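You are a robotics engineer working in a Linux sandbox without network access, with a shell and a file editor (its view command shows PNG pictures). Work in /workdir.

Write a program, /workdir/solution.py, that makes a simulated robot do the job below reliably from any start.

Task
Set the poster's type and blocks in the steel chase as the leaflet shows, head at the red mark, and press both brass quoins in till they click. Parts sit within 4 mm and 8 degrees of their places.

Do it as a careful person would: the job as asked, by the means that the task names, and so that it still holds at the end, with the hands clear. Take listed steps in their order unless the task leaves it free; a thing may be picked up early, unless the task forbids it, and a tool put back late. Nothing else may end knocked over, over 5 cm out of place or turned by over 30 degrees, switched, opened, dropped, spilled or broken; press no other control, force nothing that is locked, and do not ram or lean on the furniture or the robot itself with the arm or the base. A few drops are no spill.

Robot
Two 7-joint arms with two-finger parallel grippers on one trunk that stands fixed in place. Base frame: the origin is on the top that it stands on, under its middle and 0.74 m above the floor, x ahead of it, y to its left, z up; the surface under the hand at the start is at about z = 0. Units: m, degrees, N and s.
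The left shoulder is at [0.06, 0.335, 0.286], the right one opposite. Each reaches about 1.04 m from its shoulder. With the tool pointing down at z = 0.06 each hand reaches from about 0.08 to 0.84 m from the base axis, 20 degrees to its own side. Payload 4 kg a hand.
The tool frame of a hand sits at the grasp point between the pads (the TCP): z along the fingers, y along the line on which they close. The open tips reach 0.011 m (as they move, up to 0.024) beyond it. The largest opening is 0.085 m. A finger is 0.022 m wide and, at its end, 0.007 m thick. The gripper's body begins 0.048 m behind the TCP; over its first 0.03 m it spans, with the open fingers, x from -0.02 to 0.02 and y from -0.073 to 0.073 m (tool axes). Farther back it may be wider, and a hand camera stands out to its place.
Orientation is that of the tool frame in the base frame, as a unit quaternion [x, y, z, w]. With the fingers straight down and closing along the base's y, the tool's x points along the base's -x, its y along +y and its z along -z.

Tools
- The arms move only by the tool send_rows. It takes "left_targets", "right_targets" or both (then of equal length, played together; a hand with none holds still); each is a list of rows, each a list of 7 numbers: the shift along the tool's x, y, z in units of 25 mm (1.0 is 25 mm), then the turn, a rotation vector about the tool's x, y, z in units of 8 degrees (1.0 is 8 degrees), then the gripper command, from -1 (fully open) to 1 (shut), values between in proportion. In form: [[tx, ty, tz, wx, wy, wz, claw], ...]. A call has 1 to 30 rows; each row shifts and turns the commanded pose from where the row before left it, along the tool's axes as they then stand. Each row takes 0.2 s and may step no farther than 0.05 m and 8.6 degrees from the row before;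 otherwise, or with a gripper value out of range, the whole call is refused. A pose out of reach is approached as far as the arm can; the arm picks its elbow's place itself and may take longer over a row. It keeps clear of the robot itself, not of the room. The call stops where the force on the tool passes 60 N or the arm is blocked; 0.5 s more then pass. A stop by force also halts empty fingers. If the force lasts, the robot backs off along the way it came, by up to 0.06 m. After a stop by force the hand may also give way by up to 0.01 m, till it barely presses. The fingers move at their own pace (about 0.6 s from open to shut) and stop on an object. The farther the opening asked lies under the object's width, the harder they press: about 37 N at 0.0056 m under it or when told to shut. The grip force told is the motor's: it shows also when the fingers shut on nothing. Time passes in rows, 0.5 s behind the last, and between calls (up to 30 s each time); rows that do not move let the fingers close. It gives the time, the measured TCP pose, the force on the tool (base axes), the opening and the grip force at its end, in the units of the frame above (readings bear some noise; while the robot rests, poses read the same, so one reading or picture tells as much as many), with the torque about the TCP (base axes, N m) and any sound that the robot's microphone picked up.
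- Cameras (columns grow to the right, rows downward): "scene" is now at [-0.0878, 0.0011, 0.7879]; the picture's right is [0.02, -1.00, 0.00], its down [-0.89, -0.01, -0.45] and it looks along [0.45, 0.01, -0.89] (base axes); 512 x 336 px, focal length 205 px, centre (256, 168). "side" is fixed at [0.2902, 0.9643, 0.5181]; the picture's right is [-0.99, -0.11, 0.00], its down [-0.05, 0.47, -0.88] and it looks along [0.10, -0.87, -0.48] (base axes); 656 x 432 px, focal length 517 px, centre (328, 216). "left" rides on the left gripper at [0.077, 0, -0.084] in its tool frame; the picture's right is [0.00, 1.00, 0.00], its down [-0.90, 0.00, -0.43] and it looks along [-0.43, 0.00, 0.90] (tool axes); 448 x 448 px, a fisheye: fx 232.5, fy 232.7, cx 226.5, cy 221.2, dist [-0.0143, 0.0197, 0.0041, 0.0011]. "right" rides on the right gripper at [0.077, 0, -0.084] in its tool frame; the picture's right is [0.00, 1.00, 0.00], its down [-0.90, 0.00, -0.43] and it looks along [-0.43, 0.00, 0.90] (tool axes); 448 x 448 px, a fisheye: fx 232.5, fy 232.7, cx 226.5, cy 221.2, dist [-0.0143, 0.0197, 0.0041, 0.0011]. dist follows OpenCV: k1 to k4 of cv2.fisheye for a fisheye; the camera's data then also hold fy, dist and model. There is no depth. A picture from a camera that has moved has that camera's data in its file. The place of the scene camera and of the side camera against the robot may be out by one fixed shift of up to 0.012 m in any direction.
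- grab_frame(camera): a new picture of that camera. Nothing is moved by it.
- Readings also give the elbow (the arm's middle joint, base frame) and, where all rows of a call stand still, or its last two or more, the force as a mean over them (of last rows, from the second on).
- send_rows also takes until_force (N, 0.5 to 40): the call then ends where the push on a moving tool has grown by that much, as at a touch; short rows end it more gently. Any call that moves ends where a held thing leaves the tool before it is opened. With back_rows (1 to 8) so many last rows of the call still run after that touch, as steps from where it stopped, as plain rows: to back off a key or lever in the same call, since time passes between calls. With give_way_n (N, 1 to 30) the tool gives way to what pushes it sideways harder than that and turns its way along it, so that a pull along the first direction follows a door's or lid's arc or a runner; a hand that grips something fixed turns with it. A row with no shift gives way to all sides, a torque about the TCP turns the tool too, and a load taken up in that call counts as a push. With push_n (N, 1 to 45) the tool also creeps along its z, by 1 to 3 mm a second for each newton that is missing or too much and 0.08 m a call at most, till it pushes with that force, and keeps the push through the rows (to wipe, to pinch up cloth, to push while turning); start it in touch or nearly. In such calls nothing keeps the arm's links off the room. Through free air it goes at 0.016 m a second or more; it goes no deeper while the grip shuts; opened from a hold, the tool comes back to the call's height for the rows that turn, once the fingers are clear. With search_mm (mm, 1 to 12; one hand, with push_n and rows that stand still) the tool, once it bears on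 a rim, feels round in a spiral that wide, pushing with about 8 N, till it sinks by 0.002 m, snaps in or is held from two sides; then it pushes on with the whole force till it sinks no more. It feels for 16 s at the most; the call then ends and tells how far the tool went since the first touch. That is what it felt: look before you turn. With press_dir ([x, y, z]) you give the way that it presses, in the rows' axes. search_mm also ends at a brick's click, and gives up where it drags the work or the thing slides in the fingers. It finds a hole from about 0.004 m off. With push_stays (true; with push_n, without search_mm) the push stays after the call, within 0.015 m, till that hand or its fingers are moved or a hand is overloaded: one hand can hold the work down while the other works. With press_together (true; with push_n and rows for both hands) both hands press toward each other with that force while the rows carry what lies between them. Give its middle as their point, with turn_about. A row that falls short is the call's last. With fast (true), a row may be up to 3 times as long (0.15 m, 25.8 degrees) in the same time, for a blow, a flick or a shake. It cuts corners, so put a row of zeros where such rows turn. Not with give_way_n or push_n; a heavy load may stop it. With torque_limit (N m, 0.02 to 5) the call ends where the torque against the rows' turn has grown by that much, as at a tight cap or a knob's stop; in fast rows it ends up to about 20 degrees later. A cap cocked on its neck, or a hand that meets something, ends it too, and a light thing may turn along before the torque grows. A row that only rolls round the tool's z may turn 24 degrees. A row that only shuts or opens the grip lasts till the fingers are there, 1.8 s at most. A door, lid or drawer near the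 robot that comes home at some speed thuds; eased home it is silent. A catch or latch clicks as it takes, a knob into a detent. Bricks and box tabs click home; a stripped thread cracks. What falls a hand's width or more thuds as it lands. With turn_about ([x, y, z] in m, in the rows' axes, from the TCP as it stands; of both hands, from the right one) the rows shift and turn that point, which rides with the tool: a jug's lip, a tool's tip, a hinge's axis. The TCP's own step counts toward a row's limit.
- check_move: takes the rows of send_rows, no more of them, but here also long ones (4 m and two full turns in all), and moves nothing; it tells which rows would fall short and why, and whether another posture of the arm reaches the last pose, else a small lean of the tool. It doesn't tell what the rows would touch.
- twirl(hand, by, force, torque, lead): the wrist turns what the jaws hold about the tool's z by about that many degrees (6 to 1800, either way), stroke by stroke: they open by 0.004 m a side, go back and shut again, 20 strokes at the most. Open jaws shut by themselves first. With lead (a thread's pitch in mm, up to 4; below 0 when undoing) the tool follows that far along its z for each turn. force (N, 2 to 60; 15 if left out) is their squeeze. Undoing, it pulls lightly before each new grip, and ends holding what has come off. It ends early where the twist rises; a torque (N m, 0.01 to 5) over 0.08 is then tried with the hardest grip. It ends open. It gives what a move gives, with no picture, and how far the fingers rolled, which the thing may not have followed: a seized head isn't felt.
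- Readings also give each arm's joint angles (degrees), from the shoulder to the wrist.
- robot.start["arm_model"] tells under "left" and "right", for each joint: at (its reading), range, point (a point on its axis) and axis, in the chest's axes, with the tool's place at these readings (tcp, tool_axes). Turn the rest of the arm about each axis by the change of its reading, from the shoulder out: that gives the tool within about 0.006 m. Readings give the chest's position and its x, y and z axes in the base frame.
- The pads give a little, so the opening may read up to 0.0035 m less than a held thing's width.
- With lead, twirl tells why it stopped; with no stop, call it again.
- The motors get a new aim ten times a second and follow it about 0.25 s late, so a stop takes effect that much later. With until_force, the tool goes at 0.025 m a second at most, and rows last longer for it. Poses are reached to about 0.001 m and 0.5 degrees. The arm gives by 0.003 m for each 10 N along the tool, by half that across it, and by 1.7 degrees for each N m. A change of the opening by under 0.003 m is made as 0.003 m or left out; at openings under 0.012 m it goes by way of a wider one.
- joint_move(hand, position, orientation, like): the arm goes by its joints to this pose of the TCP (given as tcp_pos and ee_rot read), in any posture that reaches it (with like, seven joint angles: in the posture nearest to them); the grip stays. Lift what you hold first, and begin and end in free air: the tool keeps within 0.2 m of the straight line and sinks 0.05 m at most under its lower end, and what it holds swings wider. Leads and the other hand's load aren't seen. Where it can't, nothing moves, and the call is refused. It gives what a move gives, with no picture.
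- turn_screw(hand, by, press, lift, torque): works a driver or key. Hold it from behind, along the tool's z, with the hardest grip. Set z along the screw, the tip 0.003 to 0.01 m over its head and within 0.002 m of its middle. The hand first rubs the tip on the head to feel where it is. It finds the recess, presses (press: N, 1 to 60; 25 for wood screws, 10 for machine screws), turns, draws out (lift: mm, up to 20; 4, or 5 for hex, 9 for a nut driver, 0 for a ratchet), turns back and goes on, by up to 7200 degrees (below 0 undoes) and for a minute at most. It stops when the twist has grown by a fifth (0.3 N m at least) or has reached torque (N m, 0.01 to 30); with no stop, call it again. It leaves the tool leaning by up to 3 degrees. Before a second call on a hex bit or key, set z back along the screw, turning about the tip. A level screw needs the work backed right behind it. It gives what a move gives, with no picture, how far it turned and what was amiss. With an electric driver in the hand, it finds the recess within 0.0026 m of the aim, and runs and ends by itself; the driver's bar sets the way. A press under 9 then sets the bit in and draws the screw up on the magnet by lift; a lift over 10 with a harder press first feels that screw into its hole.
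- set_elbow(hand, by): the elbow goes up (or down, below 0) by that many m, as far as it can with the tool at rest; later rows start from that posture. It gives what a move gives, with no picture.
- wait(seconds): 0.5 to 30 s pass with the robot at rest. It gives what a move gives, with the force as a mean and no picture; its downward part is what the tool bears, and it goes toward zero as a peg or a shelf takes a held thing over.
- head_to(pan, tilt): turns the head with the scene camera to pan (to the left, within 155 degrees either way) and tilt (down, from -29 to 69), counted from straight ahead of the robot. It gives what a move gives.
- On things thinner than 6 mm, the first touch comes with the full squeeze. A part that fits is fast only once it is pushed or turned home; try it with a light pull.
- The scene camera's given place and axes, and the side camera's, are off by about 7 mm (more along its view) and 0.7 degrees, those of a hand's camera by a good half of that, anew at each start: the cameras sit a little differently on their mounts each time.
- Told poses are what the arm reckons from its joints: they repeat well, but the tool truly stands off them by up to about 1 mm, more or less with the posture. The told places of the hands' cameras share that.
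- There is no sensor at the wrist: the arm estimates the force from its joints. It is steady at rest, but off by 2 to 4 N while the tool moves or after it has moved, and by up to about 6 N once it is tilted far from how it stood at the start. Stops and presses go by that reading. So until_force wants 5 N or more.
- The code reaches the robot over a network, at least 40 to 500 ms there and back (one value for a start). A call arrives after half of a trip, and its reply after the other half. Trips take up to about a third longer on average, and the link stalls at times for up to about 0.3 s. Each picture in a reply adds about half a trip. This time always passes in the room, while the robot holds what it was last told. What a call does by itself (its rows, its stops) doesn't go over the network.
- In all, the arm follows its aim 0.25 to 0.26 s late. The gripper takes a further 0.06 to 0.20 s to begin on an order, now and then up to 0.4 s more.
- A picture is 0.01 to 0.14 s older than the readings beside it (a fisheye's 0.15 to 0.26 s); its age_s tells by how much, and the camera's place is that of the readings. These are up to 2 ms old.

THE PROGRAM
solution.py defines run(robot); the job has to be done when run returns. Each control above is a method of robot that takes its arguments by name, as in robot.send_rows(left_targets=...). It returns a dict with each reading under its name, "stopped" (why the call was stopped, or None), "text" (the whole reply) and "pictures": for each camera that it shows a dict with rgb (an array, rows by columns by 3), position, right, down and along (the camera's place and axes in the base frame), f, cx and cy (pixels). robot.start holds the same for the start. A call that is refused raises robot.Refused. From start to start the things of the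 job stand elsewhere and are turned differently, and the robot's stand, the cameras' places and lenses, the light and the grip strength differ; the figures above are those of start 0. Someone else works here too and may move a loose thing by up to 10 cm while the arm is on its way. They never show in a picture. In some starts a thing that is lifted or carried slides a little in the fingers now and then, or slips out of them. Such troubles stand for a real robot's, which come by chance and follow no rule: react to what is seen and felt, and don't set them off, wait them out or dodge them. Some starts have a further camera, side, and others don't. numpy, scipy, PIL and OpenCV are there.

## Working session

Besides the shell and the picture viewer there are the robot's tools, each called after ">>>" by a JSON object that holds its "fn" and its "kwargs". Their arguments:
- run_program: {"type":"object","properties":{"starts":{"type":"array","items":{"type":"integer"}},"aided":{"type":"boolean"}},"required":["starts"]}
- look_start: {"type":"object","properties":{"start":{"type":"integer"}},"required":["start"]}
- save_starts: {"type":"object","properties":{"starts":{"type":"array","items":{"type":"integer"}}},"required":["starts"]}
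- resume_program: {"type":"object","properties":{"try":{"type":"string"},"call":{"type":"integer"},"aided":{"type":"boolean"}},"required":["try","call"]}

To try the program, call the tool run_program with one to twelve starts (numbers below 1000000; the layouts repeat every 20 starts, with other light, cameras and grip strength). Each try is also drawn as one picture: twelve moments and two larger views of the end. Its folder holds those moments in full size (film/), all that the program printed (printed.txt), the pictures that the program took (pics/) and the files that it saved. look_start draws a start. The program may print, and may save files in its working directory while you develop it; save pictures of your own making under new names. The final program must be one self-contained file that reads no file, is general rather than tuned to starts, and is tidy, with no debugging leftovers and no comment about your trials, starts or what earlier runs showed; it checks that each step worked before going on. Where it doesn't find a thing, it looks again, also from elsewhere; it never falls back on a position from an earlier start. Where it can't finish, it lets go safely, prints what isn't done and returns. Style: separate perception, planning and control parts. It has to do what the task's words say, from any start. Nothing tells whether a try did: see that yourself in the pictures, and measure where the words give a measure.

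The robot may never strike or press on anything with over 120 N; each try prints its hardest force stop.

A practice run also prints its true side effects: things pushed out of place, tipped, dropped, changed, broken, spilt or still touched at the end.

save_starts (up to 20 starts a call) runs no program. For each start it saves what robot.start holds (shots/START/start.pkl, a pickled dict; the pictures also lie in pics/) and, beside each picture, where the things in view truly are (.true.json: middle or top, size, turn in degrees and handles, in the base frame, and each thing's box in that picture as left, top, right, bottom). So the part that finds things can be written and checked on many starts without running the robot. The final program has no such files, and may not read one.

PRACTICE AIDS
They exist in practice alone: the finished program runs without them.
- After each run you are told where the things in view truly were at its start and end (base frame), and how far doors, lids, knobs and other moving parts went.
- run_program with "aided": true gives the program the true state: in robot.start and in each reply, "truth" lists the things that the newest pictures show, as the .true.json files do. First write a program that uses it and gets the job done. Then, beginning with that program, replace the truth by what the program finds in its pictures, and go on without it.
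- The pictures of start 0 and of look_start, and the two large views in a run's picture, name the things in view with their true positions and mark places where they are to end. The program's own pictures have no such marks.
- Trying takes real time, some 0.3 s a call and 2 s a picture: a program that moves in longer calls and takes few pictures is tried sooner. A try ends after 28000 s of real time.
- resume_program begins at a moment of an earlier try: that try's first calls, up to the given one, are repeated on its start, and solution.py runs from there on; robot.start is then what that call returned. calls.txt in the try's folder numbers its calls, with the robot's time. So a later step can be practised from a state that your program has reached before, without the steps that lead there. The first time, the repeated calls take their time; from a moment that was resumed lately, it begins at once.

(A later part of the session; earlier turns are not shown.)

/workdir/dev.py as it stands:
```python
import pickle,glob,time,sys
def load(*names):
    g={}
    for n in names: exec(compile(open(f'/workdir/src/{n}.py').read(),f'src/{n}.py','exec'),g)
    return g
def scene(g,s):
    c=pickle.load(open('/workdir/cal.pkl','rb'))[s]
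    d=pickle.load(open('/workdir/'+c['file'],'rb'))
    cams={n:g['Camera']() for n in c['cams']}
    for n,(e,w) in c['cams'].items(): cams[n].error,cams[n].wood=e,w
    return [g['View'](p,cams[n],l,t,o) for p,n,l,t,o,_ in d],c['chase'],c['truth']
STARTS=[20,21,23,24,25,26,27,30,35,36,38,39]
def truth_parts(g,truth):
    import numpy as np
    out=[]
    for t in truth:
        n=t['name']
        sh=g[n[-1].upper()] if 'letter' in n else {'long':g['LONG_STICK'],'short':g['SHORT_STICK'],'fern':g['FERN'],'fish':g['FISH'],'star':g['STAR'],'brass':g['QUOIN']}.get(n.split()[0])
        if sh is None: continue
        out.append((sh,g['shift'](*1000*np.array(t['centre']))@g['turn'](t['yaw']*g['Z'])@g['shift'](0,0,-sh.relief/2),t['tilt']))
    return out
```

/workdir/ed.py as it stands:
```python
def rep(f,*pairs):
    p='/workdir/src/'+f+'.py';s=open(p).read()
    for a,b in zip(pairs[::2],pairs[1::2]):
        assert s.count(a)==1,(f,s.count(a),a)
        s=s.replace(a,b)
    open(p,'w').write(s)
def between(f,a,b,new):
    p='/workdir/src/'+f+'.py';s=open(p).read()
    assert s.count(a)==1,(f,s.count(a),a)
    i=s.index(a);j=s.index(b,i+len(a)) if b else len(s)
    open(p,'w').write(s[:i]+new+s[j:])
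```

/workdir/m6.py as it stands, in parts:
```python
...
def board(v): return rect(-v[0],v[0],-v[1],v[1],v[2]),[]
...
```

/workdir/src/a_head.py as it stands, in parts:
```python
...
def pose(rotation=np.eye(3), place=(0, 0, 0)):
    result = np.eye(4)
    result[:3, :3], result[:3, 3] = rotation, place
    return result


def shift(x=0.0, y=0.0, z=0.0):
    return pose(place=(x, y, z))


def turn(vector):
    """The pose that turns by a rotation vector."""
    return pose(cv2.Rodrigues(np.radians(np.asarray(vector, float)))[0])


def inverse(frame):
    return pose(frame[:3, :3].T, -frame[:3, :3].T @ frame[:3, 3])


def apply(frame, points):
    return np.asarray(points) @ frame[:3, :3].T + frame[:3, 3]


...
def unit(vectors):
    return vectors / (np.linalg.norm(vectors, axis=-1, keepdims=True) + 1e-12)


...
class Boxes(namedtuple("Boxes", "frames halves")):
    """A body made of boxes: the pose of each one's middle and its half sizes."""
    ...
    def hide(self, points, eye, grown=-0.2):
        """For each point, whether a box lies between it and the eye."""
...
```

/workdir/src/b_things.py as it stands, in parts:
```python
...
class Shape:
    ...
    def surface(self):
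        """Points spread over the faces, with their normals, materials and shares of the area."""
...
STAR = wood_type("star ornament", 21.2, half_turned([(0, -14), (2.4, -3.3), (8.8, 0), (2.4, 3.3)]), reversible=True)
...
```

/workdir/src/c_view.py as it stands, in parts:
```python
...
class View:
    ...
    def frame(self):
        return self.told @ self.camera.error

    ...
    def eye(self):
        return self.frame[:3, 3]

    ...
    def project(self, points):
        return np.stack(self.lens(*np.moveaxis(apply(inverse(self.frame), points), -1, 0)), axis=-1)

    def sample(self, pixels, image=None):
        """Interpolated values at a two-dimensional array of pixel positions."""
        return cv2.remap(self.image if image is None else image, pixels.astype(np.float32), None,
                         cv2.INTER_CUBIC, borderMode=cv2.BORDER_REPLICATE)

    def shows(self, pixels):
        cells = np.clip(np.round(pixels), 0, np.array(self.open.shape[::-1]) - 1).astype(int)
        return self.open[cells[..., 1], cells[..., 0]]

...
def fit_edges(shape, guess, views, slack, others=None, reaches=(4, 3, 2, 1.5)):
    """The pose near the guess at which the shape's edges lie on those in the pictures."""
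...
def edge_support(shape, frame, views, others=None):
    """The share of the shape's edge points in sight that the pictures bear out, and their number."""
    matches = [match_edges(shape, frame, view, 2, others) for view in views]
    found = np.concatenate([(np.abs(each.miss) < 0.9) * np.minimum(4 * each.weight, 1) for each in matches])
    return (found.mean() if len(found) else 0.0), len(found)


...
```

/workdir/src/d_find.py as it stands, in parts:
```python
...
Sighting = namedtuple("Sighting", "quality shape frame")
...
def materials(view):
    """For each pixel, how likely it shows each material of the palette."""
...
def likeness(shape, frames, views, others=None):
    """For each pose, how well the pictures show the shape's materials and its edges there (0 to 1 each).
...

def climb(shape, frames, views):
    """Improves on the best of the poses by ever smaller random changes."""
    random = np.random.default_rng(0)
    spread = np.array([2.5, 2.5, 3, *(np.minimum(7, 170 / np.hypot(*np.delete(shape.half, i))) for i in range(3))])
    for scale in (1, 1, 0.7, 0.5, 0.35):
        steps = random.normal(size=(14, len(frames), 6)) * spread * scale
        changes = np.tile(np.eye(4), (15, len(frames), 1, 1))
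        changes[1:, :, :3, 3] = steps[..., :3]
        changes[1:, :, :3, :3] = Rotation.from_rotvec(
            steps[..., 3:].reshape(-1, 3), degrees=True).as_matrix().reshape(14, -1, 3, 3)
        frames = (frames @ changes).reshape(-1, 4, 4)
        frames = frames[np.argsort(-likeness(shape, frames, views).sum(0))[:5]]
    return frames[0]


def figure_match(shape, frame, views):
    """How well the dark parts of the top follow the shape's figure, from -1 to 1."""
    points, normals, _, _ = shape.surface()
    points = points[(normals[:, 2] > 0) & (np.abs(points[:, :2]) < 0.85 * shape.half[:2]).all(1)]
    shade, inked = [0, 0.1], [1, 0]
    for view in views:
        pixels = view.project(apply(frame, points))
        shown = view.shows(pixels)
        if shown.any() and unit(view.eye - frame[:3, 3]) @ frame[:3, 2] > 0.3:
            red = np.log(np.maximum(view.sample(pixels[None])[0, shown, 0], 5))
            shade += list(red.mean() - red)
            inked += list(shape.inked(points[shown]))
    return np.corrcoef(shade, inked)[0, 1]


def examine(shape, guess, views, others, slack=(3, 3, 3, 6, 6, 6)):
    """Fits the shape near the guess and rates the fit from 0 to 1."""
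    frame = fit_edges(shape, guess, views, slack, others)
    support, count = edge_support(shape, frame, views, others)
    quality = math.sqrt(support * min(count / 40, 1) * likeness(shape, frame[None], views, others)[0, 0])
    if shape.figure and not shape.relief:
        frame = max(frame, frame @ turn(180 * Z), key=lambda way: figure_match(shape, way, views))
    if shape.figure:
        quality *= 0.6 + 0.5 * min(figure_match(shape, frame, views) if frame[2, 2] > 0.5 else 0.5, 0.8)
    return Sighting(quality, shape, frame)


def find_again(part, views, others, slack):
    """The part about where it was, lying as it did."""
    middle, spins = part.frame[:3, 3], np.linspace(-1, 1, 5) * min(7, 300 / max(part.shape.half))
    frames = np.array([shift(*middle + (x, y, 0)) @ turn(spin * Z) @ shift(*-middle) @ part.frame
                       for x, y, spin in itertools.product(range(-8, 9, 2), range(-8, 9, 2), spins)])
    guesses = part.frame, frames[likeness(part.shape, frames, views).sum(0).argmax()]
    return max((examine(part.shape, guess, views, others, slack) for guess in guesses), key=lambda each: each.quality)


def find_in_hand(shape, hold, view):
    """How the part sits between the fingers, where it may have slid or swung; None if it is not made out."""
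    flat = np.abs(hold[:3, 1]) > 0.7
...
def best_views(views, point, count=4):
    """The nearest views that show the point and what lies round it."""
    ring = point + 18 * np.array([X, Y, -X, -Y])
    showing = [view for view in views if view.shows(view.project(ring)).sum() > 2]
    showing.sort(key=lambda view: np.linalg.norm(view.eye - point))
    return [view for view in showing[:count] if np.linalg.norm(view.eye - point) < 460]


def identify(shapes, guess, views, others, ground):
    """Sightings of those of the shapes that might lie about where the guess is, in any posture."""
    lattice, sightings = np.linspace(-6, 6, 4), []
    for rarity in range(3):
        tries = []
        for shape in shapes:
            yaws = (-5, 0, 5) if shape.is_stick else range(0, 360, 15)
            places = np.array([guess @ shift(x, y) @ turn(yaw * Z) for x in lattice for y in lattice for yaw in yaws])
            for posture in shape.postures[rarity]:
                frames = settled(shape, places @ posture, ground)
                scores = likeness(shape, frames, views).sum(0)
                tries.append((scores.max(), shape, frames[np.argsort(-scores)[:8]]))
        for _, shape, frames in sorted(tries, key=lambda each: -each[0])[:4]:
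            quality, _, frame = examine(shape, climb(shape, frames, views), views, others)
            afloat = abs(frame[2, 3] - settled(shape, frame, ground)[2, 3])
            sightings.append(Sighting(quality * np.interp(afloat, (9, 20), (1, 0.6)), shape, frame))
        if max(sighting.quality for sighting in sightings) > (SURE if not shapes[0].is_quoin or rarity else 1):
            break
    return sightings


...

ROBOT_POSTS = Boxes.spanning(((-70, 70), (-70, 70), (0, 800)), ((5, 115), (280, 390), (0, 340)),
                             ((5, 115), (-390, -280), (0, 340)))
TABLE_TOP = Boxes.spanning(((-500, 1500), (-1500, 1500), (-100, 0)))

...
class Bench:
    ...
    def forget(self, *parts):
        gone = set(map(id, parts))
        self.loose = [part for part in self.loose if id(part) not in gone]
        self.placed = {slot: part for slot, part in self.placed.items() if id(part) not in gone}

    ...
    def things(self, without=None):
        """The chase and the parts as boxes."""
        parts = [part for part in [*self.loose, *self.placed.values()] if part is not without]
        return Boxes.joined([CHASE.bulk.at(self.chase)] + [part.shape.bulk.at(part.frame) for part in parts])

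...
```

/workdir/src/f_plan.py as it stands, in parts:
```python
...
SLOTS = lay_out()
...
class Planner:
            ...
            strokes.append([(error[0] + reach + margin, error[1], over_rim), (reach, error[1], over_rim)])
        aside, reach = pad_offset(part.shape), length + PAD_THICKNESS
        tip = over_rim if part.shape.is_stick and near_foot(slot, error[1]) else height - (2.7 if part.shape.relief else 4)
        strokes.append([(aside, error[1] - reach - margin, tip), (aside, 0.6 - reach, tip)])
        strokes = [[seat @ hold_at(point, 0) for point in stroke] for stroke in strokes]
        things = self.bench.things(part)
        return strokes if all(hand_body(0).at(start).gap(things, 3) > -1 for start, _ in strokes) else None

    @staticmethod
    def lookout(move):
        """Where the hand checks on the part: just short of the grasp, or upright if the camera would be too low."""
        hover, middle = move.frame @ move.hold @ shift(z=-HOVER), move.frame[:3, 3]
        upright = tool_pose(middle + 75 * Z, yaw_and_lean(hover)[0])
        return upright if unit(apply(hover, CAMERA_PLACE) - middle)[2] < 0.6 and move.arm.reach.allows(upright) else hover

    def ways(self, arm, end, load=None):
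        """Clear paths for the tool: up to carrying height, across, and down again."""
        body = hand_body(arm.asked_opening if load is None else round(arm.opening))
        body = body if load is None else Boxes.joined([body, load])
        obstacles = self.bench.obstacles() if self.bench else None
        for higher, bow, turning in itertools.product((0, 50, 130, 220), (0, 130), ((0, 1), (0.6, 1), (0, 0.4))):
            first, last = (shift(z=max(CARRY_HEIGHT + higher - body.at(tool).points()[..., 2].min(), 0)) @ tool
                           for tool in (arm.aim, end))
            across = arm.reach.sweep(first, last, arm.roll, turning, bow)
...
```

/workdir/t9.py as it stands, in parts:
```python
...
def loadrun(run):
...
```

View /workdir/v/b.png

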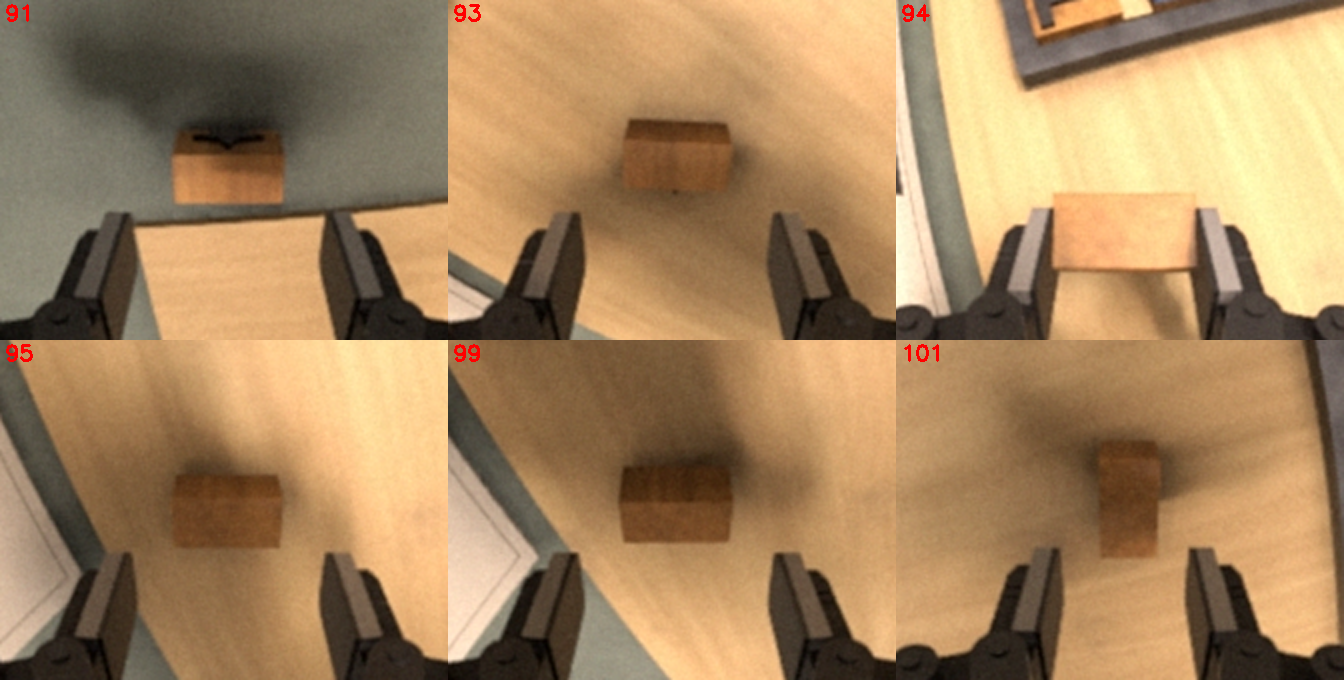

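View /workdir/v/a.png

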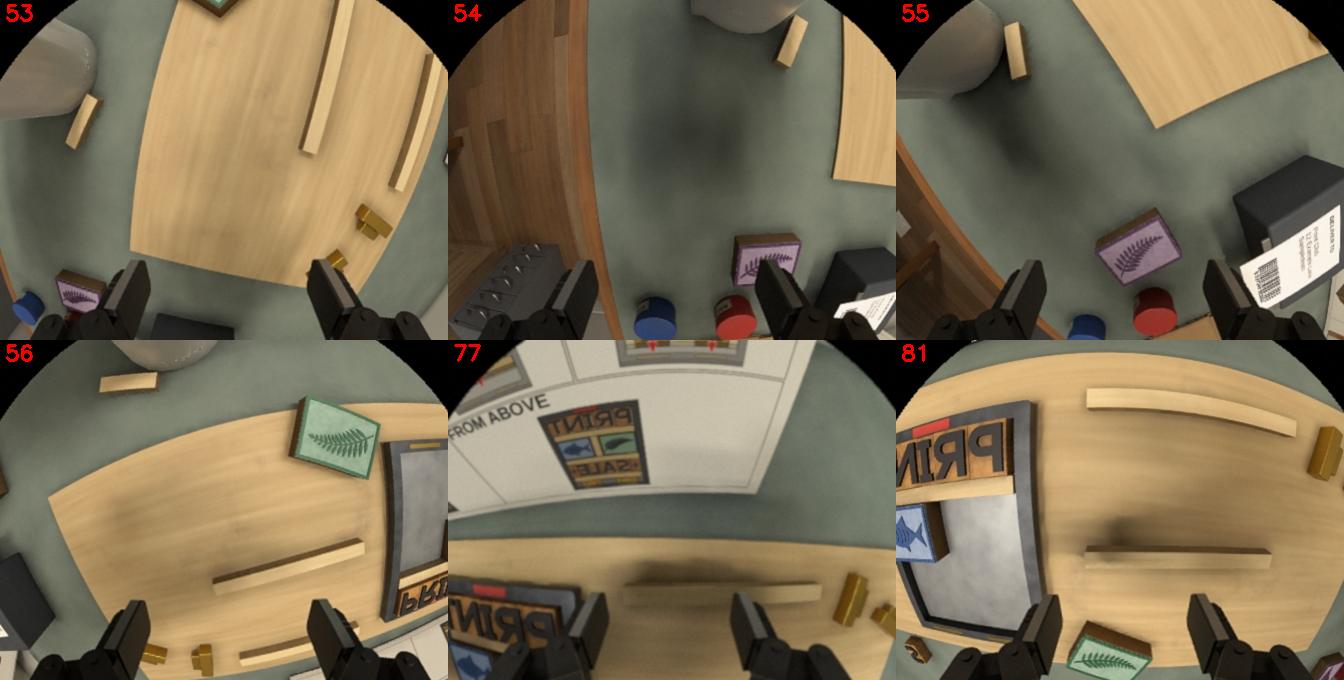

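```bash
cd /workdir && cat > t10.py <<'E'
from t9 import *
D,get,bench=loadrun('017_start50')
ims=[]
def ring(c,r,z): return np.array([(c[0]+r*math.cos(a),c[1]+r*math.sin(a),z) for a in np.linspace(0,6.28,40)])
best=sorted(range(1,len(D)),key=lambda i:np.linalg.norm(1000*np.array(D[i]['picture']['position'])[:2]))
print(best[:6])
cands=[i for i in best[:60] if (lambda p:(40<p).all() and (p<400).all())(get(i).project(np.array([[0,0,0.]]))[0])][:3]
print(cands)
for i,c,r in [(53,(60,-335),47),(55,(60,-335),47),(54,(60,-335),47)]+[(i,(0,0),50) for i in cands]:
    v=get(i);im=cv2.resize(D[i]['picture']['rgb'],None,fx=2,fy=2,interpolation=cv2.INTER_CUBIC)
    for z in (0,60,120):
        for p in v.project(ring(c,r,z)): cv2.circle(im,tuple(int(x) for x in 2*p+1),1,(255,0,0),-1)
    m=np.clip(2*v.project(np.array([[*c,20.]]))[0],220,896-220).astype(int)
    ims.append(im[m[1]-220:m[1]+140,m[0]-220:m[0]+220])
cv2.imwrite('v/a.png',np.vstack([np.hstack(ims[:3]),np.hstack(ims[3:6])])[...,::-1])
E
python3 t10.py
```

```text
[121, 168, 13, 71, 93, 111]
[93, 111, 186]
```

View /workdir/v/a.png

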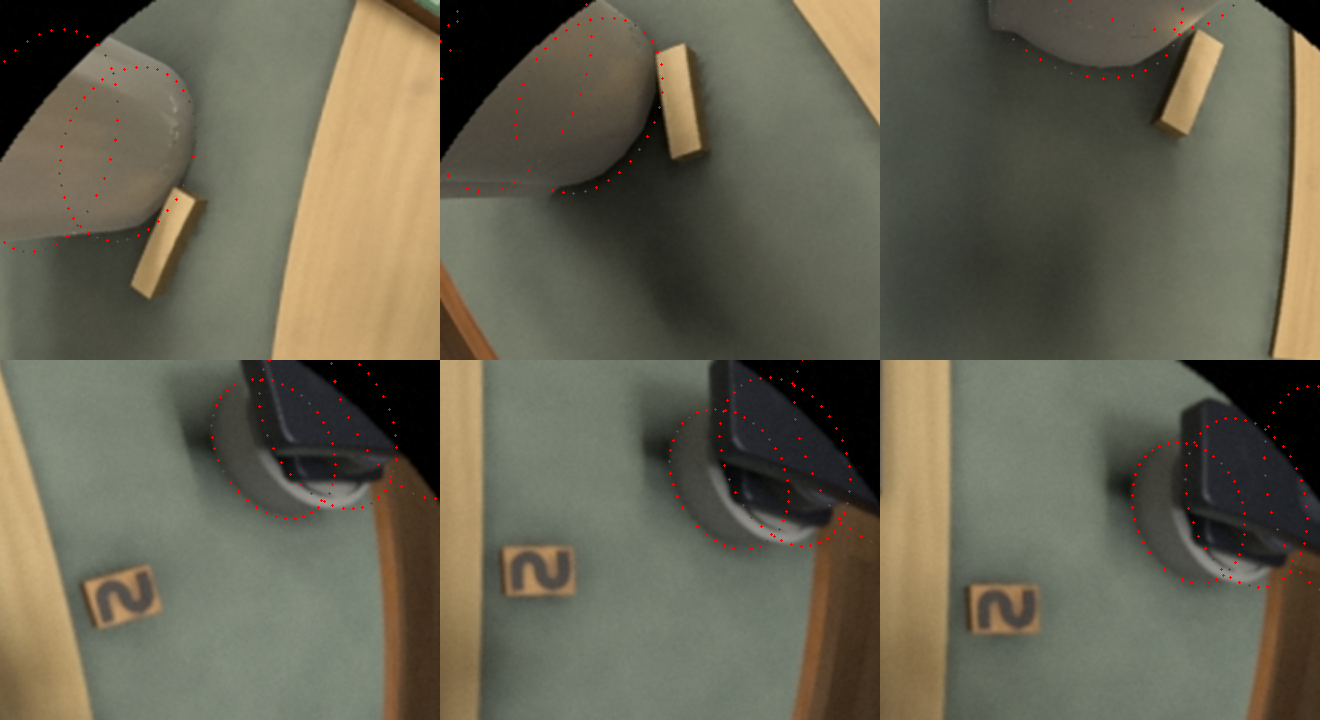

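View /workdir/start0/pics/000_side.png

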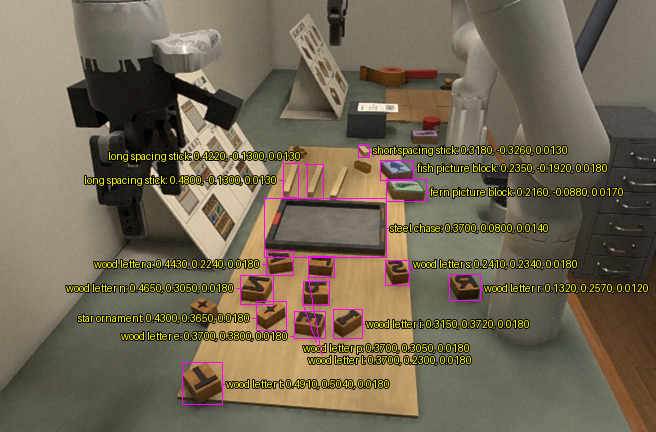

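```bash
cd /workdir && cat > t11.py <<'E'
from t9 import *
np.set_printoptions(precision=2,suppress=True,linewidth=150)
D,get,bench=loadrun('017_start45')
b=bench(91);p=[x for x in b.loose if x.shape is STAR][0];b.forget(p)
S0=[get(i) for i in range(1,19)]
for name,vs,fr in (('survey',best_views(S0,p.frame[:3,3]),p.frame),('91',[get(91)],p.frame),('93',[get(93)],[x for x in bench(93).loose if x.shape is STAR][0].frame)):
    for f in (fr,fr@turn(180*X)):
        f=fit_edges(STAR,f,vs,(3,3,3,6,6,6))
        print(name,f[:3,3],f[:3,2],'facing',np.array([unit(v.eye-f[:3,3])@f[:3,2] for v in vs]),np.array(edge_support(STAR,f,vs)),likeness(STAR,f[None],vs).T,round(figure_match(STAR,f,vs),2))
# stick supports at truth in surveys
import re
for d in sorted(glob.glob('runs/01[37]_*')):
    D,get,bench=loadrun(d[5:]);i=next(i for i,x in enumerate(D) if x['state']);b=bench(i);S0=[get(k) for k in range(1,i)]
    print(d[5:],[(x.shape.name[0],round(float(x.quality),2)) for x in b.loose if x.shape.is_stick],[(x.shape.name[-4:],round(float(x.quality),2),round(x.frame[2,2],1)) for x in b.loose if x.shape.figure and x.frame[2,2]<.8])
E
python3 t11.py
```

```text
survey [550.82 377.48   9.27] [-1.    0.08 -0.04] facing [0.3  0.25 0.18] [  0.78 489.  ] [[0.89 0.68]] 0.29
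survey [550.61 377.45   9.25] [ 1.   -0.08  0.03] facing [-0.31 -0.26 -0.19] [  0.93 420.  ] [[0.89 0.69]] -1.0
91 [548.92 377.03   9.5 ] [-1.    0.06  0.03] facing [-0.44] [  0.84 125.  ] [[0.94 0.65]] -1.0
91 [549.58 376.96  10.04] [ 1.   -0.06 -0.01] facing [0.46] [  0.88 166.  ] [[0.93 0.63]] 0.46
93 [401.17 184.77  14.97] [-0.83 -0.55 -0.02] facing [0.43] [  0.86 162.  ] [[0.94 0.62]] -0.14
93 [401.3  184.89  14.82] [0.83 0.55 0.02] facing [-0.43] [  0.96 125.  ] [[0.98 0.65]] -1.0
013_start41 [('l', 0.95), ('l', 0.94), ('l', 0.93), ('s', 0.87)] []
013_start42 [('l', 0.95), ('l', 0.95), ('l', 0.93), ('s', 0.93)] []
013_start48 [('l', 0.97), ('l', 0.96), ('l', 0.91), ('s', 0.94)] []
017_start43 [('l', 0.94), ('l', 0.93), ('l', 0.93), ('s', 0.91)] []
017_start44 [('l', 0.95), ('l', 0.89), ('l', 0.73), ('s', 0.94)] []
017_start45 [('l', 0.96), ('l', 0.95), ('l', 0.91), ('s', 0.95)] [('ment', 0.71, np.float64(-0.0))]
017_start46 [('l', 0.96), ('l', 0.94), ('l', 0.93), ('s', 0.91)] []
017_start47 [('l', 0.97), ('l', 0.93), ('l', 0.91), ('s', 0.91)] []
017_start49 [('l', 0.96), ('l', 0.94), ('l', 0.92), ('s', 0.95)] []
017_start50 [('l', 0.97), ('l', 0.97), ('l', 0.95), ('s', 0.93)] []
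017_start51 [('l', 0.96), ('l', 0.93), ('l', 0.93), ('s', 0.92)] []
```

```bash
cd /workdir && cat runs/01[37]_*/log.txt | grep -E "(recheck|inspect) v" | grep -v LOST | sed -E 's/.*(recheck|inspect) v [0-9]+ (.*) \(([01]\.[0-9]+).*/\2|\1|\3/' | python3 -c "
import sys,collections
d=collections.defaultdict(list)
for l in sys.stdin:
    n,k,q=l.strip().split('|');d[n,k].append(float(q))
for n in sorted({k[0] for k in d}): print(n,[ (sorted(d[n,k])[:3],sorted(d[n,k])[len(d[n,k])//2]) for k in ('recheck','inspect') if d[n,k]])
"; awk '$1>=865 && $1<=960' runs/017_start44/log.txt | cut -c1-170; grep "find v" runs/017_start44/log.txt | head -1; grep -A12 -B6 CAUGHT runs/017_start43/log.txt | cut -c1-150
```

```text
fern block [([0.78, 0.83, 0.84], 0.9), ([0.73, 0.76, 0.8], 0.86)]
fish block [([0.81, 0.91, 0.93], 0.94), ([0.83, 0.88, 0.89], 0.91)]
letter A [([0.78, 0.78, 0.86], 0.87), ([0.82, 0.83, 0.84], 0.86)]
letter E [([0.82, 0.87, 0.88], 0.92), ([0.84, 0.85, 0.87], 0.9)]
letter I [([0.83, 0.86, 0.87], 0.9), ([0.72, 0.77, 0.78], 0.82)]
letter L [([0.66, 0.8, 0.81], 0.92), ([0.82, 0.85, 0.86], 0.89)]
letter N [([0.79, 0.84, 0.85], 0.91), ([0.83, 0.86, 0.87], 0.89)]
letter P [([0.8, 0.87, 0.89], 0.92), ([0.82, 0.86, 0.87], 0.88)]
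letter R [([0.72, 0.75, 0.76], 0.85), ([0.85, 0.85, 0.87], 0.88)]
letter S [([0.81, 0.88, 0.89], 0.92), ([0.85, 0.88, 0.88], 0.89)]
letter T [([0.85, 0.89, 0.9], 0.92), ([0.91, 0.92, 0.92], 0.94)]
long stick [([0.94, 0.94, 0.94], 0.97), ([0.95, 0.95, 0.95], 0.98)]
quoin [([0.65, 0.72, 0.75], 0.88)]
short stick [([0.65, 0.67, 0.67], 0.87), ([0.67, 0.68, 0.71], 0.93)]
star ornament [([0.76, 0.77, 0.77], 0.83), ([0.77, 0.79, 0.79], 0.88)]
868   creep [0.4, 0.1, 0.1] F [-0.0, -1.0, -1.0]
876   chase [320.2, 29.9, 10.2] -90.13 0.99 
876   inspect v 87 star ornament (0.9, [2.2, -0.4, -0.3, 0.1, 0.3, -0.0])
876 SEATED # 495 star ornament [2.0, -0.1, -0.3, 0.1, 0.3, -0.1] steps 4 cpu 45
876 DRAG # 495 long stick
884   creep [0.3, -0.3, 0.3] F [-0.0, -1.0, -2.0]
891   press 7 [332.7, -185.0, 43.7] F [-1.0, 2.0, 2.0] False
903 find v 90 1 of 1 [('long stick', 0.96, [334.0, -181.0, 12.0], 1.0)]
910   recheck v 91 long stick (0.96, [-0.7, 0.2, -0.2, -0.0, 0.0, -0.1])
910 PICK # 514 long stick right cost 3.7 at [334.0, -181.0, 13.0] lean 0.0 roll -27.0 goal False
915   creep [0.4, -0.2, 0.1] F [0.0, 0.0, 1.0]
916   width 0.0 err [0.3, 0.0, -0.2, 0.1, -0.1, -0.2]
920   inhand v 92 (1.0, [-0.2, 0.5, -0.4, -0.0, -1.4, -0.0])
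920   chase [320.2, 29.7, 10.2] -90.14 0.76 
926   creep [0.5, 0.2, -0.2] F [0.0, -1.0, -2.0]
929   push 0 from [-0.0, -17.0, -0.0, 0.0, 0.1, -0.0]
935   creep [-0.1, 0.7, 0.2] F [-0.0, -1.0, 0.0]
943   chase [320.1, 29.9, 10.2] -90.15 0.99 
943   inspect v 94 long stick (0.98, [0.4, 0.0, -0.7, 0.3, 0.4, -0.1])
943 SEATED # 535 long stick [0.6, 0.1, -0.7, 0.3, 0.4, -0.1] steps 4 cpu 48
949   recheck v 95 quoin (0.72, [-0.8, -0.2, -1.0, 0.0, 1.0, 0.1])
949 PICK # 538 quoin right cost 39.9 at [458.0, -356.0, 13.0] lean 45.0 roll -107.0 goal [409.0, -261.0, 14.0]
953   creep [-0.1, 0.3, 0.2] F [-1.0, 1.0, -2.0]
955   width 0.1 err [-0.1, 0.4, -0.1, -0.1, 0.1, -0.1]
960   inhand v 96 (0.98, [-0.2, 0.4, 0.3, -2.7, -0.2, -0.0])
119 find v 18 19 of 19 [('long stick', 0.73, [311.0, -185.0, 6.0], 1.0), ('letter I', 0.77, [203.0, 353.0, 16.0], 1.0), ('fern block', 0.79, [184.0, -147.0, 17.0], 1.0)]
681   creep [0.6, -0.3, -0.3] F [-1.0, -1.0, 1.0]
682   width 0.0 err [0.6, -0.4, -0.5, 0.0, -0.1, -0.1]
686   inhand v 92 (0.79, [-0.0, -0.7, 0.7, 0.0, 1.7, 0.1])
686   chase [370.8, 80.2, 10.6] -90.04 0.94 
689   # 523 send_rows stopped in row 7 (right hand): the force on the tool changed by as much as  
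689   creep [0.0, 0.5, -10.9] F [0.0, 1.0, 1.0]
689 CAUGHT # 523 quoin [0.0, 0.6]
690   inhand v 93 (0.79, [-1.1, -0.5, 1.1, 0.0, 1.6, 0.1])
690   chase [370.4, 80.5, 10.6] -89.99 0.92 
694   creep [0.7, -1.4, -0.1] F [-3.0, 1.0, 0.0]
695   creep [0.9, -1.0, -2.6] F [-4.0, -0.0, 5.0]
697   # 530 send_rows  HEARD snap
698   press 32 [281.5, 123.6, 51.8] F [-5.0, 2.0, 1.0] True
701 SEATED # 533 quoin [-0.3, -2.2, 0.0, -0.0, 0.0, 0.1] steps 2 cpu 42
707   recheck v 94 quoin (0.94, [0.4, -0.2, 0.3, -0.0, -0.6, 0.0])
707 PICK # 536 quoin right cost 101.0 at [313.0, -370.0, 13.0] lean 18.0 roll 0.0 goal [341.0, -94.0, 15.0]
710   creep [0.1, -0.5, -0.3] F [-0.0, -0.0, 2.0]
711   width 0.0 err [0.2, -0.5, -0.5, -0.1, 0.2, 0.0]
714   inhand v 95 (0.97, [0.1, -1.2, 1.9, -2.9, -0.0, 0.0])
```

```bash
cd /workdir && grep -hE "(inspect|recheck).*short" runs/017_start{43,44,45,46,47,49,51}/log.txt | cut -c1-50 | tr '\n' ';'; python3 - <<'E'
from ed import *
rep('a_head','''    @staticmethod
    def joined(bodies):''','''    @staticmethod
    def post(x, y, radius, height):
        """An eight-sided column."""
        frames = [shift(x, y, height / 2) @ turn(yaw * Z) for yaw in (0, 45, 90, 135)]
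        return Boxes(np.array(frames), np.tile([radius, 0.42 * radius, height / 2], (4, 1)))

    @staticmethod
    def joined(bodies):''')
between('d_find','ROBOT_POSTS =','TABLE_TOP =','''ROBOT_POSTS = Boxes.joined([Boxes.post(0, 0, 55, 800), Boxes.post(60, 335, 47, 340), Boxes.post(60, -335, 47, 340)])
''')
between('d_find','def figure_match','def find_again','''def figure_match(shape, frame, views):
    """How well the dark parts of the top follow the shape's figure, from -1 to 1; a half if it does not show."""
    points, normals, _, _ = shape.surface()
    points = points[(normals[:, 2] > 0) & (np.abs(points[:, :2]) < 0.85 * shape.half[:2]).all(1)]
    shade, inked = [], []
    for view in views:
        pixels = view.project(apply(frame, points))
        shown = view.shows(pixels)
        if shown.any() and unit(view.eye - frame[:3, 3]) @ frame[:3, 2] > 0.3:
            red = np.log(np.maximum(view.sample(pixels[None])[0, shown, 0], 5))
            shade += list(red.mean() - red)
            inked += list(shape.inked(points[shown]))
    in_shadow = 0.15 * (frame[2, 2] < 0.5)
    return np.corrcoef(shade + [0, 0.1], inked + [1, 0])[0, 1] + in_shadow if shade else 0.5


def rate(shape, frame, views, others):
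    """How well the pictures bear out the shape at this pose. A stick has only its edges to tell it from the board."""
    support, count = edge_support(shape, frame, views, others)
    quality = math.sqrt(support * min(count / 40, 1) * likeness(shape, frame[None], views, others)[0, 0])
    if shape.is_stick:
        quality *= math.sqrt(support)
    if shape.figure:
        quality *= 0.6 + 0.5 * min(figure_match(shape, frame, views), 0.8)
    return Sighting(quality, shape, frame)


def examine(shape, guess, views, others, slack=(3, 3, 3, 6, 6, 6)):
    """Fits the shape near the guess, or turned half round if its figure shows that, and rates the fit."""
    sighting = rate(shape, fit_edges(shape, guess, views, slack, others), views, others)
    if not shape.figure or (shape.relief and guess[2, 2] > 0.5):
        return sighting
    turned = sighting.frame @ turn(180 * np.eye(3)[np.abs(guess[2, :3]).argmax()])
    other = rate(shape, fit_edges(shape, turned, views, slack, others), views, others)
    return other if other.quality > sighting.quality + 0.02 else sighting


''')
rep('d_find','''def climb(shape, frames, views):''','''def climb(shape, frames, views, seed):''','default_rng(0)','default_rng(seed)',
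'''        for _, shape, frames in sorted(tries, key=lambda each: -each[0])[:4]:
            quality, _, frame = examine(shape, climb(shape, frames, views), views, others)''',
'''        for seed, (_, shape, frames) in enumerate((3 * sorted(tries, key=lambda each: -each[0]))[:4]):
            quality, _, frame = examine(shape, climb(shape, frames, views, seed), views, others)''')
E
cat t2.py
```

```text
340   recheck v 49 short stick (0.94, [0.7, -0.1, ;366   inspect v 52 short stick (0.93, [0.9, 0.4, -;466   recheck v 50 short stick (0.93, [-0.2, 0.2, ;500   inspect v 53 short stick (0.68, [-0.4, -0.1,;495   recheck v 53 short stick (0.99, [0.4, 0.3, -;515   recheck v 55 short stick (0.88, [0.8, -2.3, ;548   inspect v 58 short stick (0.67, [-0.3, 0.3, ;366   recheck v 47 short stick (0.99, [-0.5, 1.2, ;392   inspect v 50 short stick (0.71, [0.2, 0.5, 0;440   recheck v 47 short stick (0.92, [-0.3, 0.0, ;474   inspect v 50 short stick (0.94, [-0.3, -0.1,;342   recheck v 49 short stick (0.81, [-0.0, -0.2,;369   inspect v 52 short stick (0.96, [-0.5, 0.6, ;364   recheck v 47 short stick (0.92, [-0.5, -0.1,;392   inspect v 50 short stick (0.98, [-0.4, -0.2,;from dev import *
g=load('a_head','b_things','c_view','d_find');globals().update(g)
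QP=pickle.load(open('quoins.pkl','rb'))
verbose='-v' in sys.argv
idf=g['identify'];log=[]
def spy(*a):
    r=idf(*a);log.append((a[1][:2,3],sorted([(round(float(x.quality),2),x.shape.name.split()[-1 if 'letter' in x.shape.name else 0],round(float(x.frame[2,2]),1)) for x in r])[::-1][:3]));return r
g['identify']=spy
for s in [int(a) for a in sys.argv[1:] if a.isdigit()] or STARTS:
    V,ch,tr=scene(g,s);parts=truth_parts(g,tr);log.clear()
    t=time.time();F=find_parts(sum(LEAFLET,[]),V[1:],CHASE.solid.at(ch));t=time.time()-t
    errs=[];bad=[]
    for sh,f,tl in parts:
        c=[x for x in F if x.shape is sh]
        if not c: bad.append(('miss',sh.name));continue
        x=min(c,key=lambda x:np.linalg.norm((x.frame-f)[:3,3]))
        d=np.linalg.norm((x.frame-f)[:3,3]);m=180 if sh.reversible else 360
        a=abs((heading(x.frame[:3,0])-heading(f[:3,0])+m/2)%m-m/2);dt=abs(np.degrees(np.arccos(min(1,x.frame[2,2])))-tl)
        if tl>60: a=0;d-=1.5
        errs.append((d,a,dt))
        if d>3.5 or a>3 or dt>6: bad.append((sh.name,round(float(d),1),round(a),round(dt),tl,round(float(x.quality),2)))
    for p in QP[s]:
        if min([np.linalg.norm((x.frame[:3,3]-p)[:2]) for x in F if x.shape is QUOIN]+[99])>12: bad.append(('quoin',p))
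    print(s,len(F),'t',round(t,1),'n',len(log),'minq',[(round(float(x.quality),2),x.shape.name) for x in sorted(F,key=lambda x:x.quality)[:2]],np.round(np.median(errs,0),1),bad,flush=True)
    if verbose:
        for l in log: print('   ',*l)
```

```bash
cd /workdir && cat > t11.py <<'E'
from t9 import *
np.set_printoptions(precision=2,suppress=True,linewidth=150)
ims=[]
for run,i in (('017_start44',53),('017_start45',58),('017_start46',50)):
    D,get,bench=loadrun(run);b=bench(i+1);p=b.placed[SLOTS[7]];b.forget(p);vs=[get(i-1),get(i)]
    print(run,[np.array(edge_support(p.shape,p.frame,[v],b.things())) for v in vs],likeness(p.shape,p.frame[None],vs,b.things()).T,vs[0].camera.wood)
    for v in vs:
        px=v.project(apply(p.frame,[[0,0,7.]]));print(v.sample(px[None])[0])
    m=px[0].astype(int);ims.append(cv2.resize(D[i]['picture']['rgb'][m[1]-60:m[1]+60,m[0]-70:m[0]+70],None,fx=3,fy=3))
cv2.imwrite('v/a.png',np.hstack(ims)[...,::-1])
E
python3 t11.py; python3 t2.py
```

```text
017_start44 [array([ 0.89, 46.  ]), array([ 1., 40.])] [[0.49 0.49]] [232.3  194.9  142.62]
[[192.86 170.11 129.94]]
[[108.09  89.33  65.26]]
017_start45 [array([ 0.89, 46.  ]), array([ 0.95, 40.  ])] [[0.49 0.52]] [246.48 201.6  139.71]
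[[191.23 162.04 118.06]]
[[119.9   99.31  68.05]]
017_start46 [array([ 1., 40.]), array([ 0.98, 40.  ])] [[0.5  0.54]] [242.77 200.46 139.55]
[[202.35 174.   127.6 ]]
[[95.56 76.98 54.83]]
20 19 t 14.2 n 19 minq [(0.74, 'letter R'), (0.75, 'star ornament')] [1.6 0.4 1.3] []
21 19 t 14.7 n 19 minq [(0.85, 'letter R'), (0.86, 'letter E')] [1.2 0.2 0.3] []
23 19 t 14.8 n 19 minq [(0.78, 'letter E'), (0.8, 'letter R')] [1.1 0.4 0.9] [('long stick', 4.4, 0, 2, 0, 0.93)]
24 19 t 14.3 n 19 minq [(0.77, 'letter R'), (0.79, 'letter E')] [1.  0.3 0.9] []
25 19 t 15.0 n 19 minq [(0.79, 'star ornament'), (0.81, 'letter E')] [1.8 0.2 0.9] []
26 19 t 15.1 n 19 minq [(0.77, 'letter I'), (0.84, 'letter P')] [1.1 0.2 0.7] []
27 19 t 23.9 n 24 minq [(0.69, 'letter S'), (0.73, 'letter N')] [1.7 0.2 1. ] [('fish block', 5.1, 1, 4, 0, 0.82)]
30 19 t 15.5 n 19 minq [(0.76, 'letter S'), (0.81, 'letter R')] [1.1 0.1 0.4] []
35 19 t 15.4 n 19 minq [(0.8, 'letter R'), (0.81, 'star ornament')] [0.9 0.2 0.5] []
36 19 t 15.2 n 19 minq [(0.76, 'letter I'), (0.8, 'fern block')] [1.2 0.1 0.7] []
38 19 t 14.7 n 19 minq [(0.83, 'letter R'), (0.84, 'letter I')] [1.1 0.3 1.1] []
39 19 t 18.3 n 22 minq [(0.73, 'star ornament'), (0.74, 'letter E')] [1.  0.3 0.9] [('long stick', 3.7, 0, 1, 0, 0.92)]
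```

View /workdir/v/a.png

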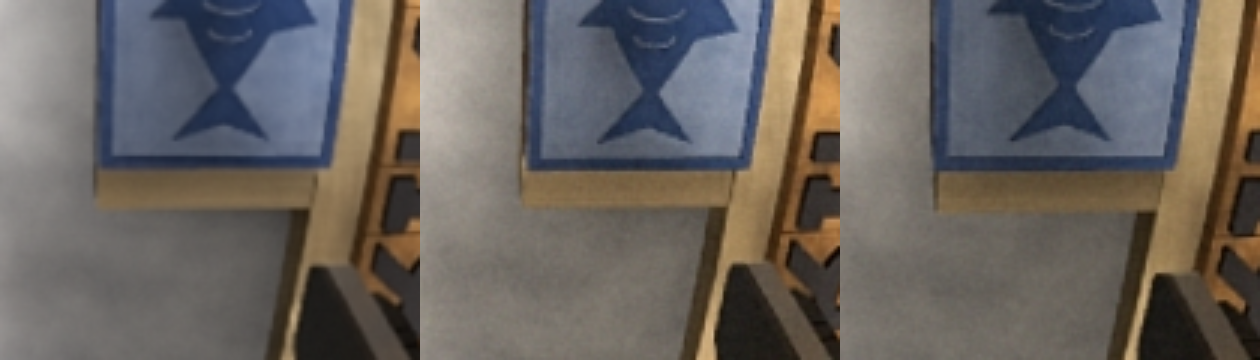

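```bash
cd /workdir && cat > t11.py <<'E'
from t9 import *
np.set_printoptions(precision=2,suppress=True,linewidth=150)
for run,i in (('017_start44',53),):
    D,get,bench=loadrun(run);b=bench(i+1);p=b.placed[SLOTS[7]];b.forget(p);vs=[get(i-1),get(i)]
    P_,N_,M_,A_=p.shape.surface()
    for v in vs:
        t=unit(apply(inverse(p.frame),v.eye));ok=(N_@t>.15)&~b.things().hide(apply(p.frame,P_+N_),v.eye)
        px=np.round(v.project(apply(p.frame,P_[ok]))).astype(int)
        print(t,P_[ok][::4].T,materials(v)[px[:,1],px[:,0]][::4])
E
python3 t11.py
```

```text
[-0.42  0.16  0.89] [[ -3.65  -3.65   3.65   3.65]
 [-23.62   3.38 -23.62   3.38]
 [  7.     7.     7.     7.  ]] [[0.22 0.   0.   0.67 0.05 0.   0.  ]
 [0.15 0.   0.   0.71 0.12 0.   0.  ]
 [0.   0.99 0.   0.   0.   0.   0.  ]
 [0.   0.99 0.   0.   0.   0.   0.  ]]
[-0.42 -0.2   0.89] [[ -3.65  -3.65  -3.65   3.65   3.65]
 [-27.   -23.62   3.38 -23.62   3.38]
 [ -3.5    7.     7.     7.     7.  ]] [[0.01 0.   0.   0.02 0.97 0.   0.  ]
 [0.   0.   0.   0.   0.99 0.   0.  ]
 [0.   0.   0.   0.07 0.92 0.   0.  ]
 [0.   0.99 0.01 0.   0.   0.   0.  ]
 [0.   0.98 0.01 0.   0.   0.   0.  ]]
```

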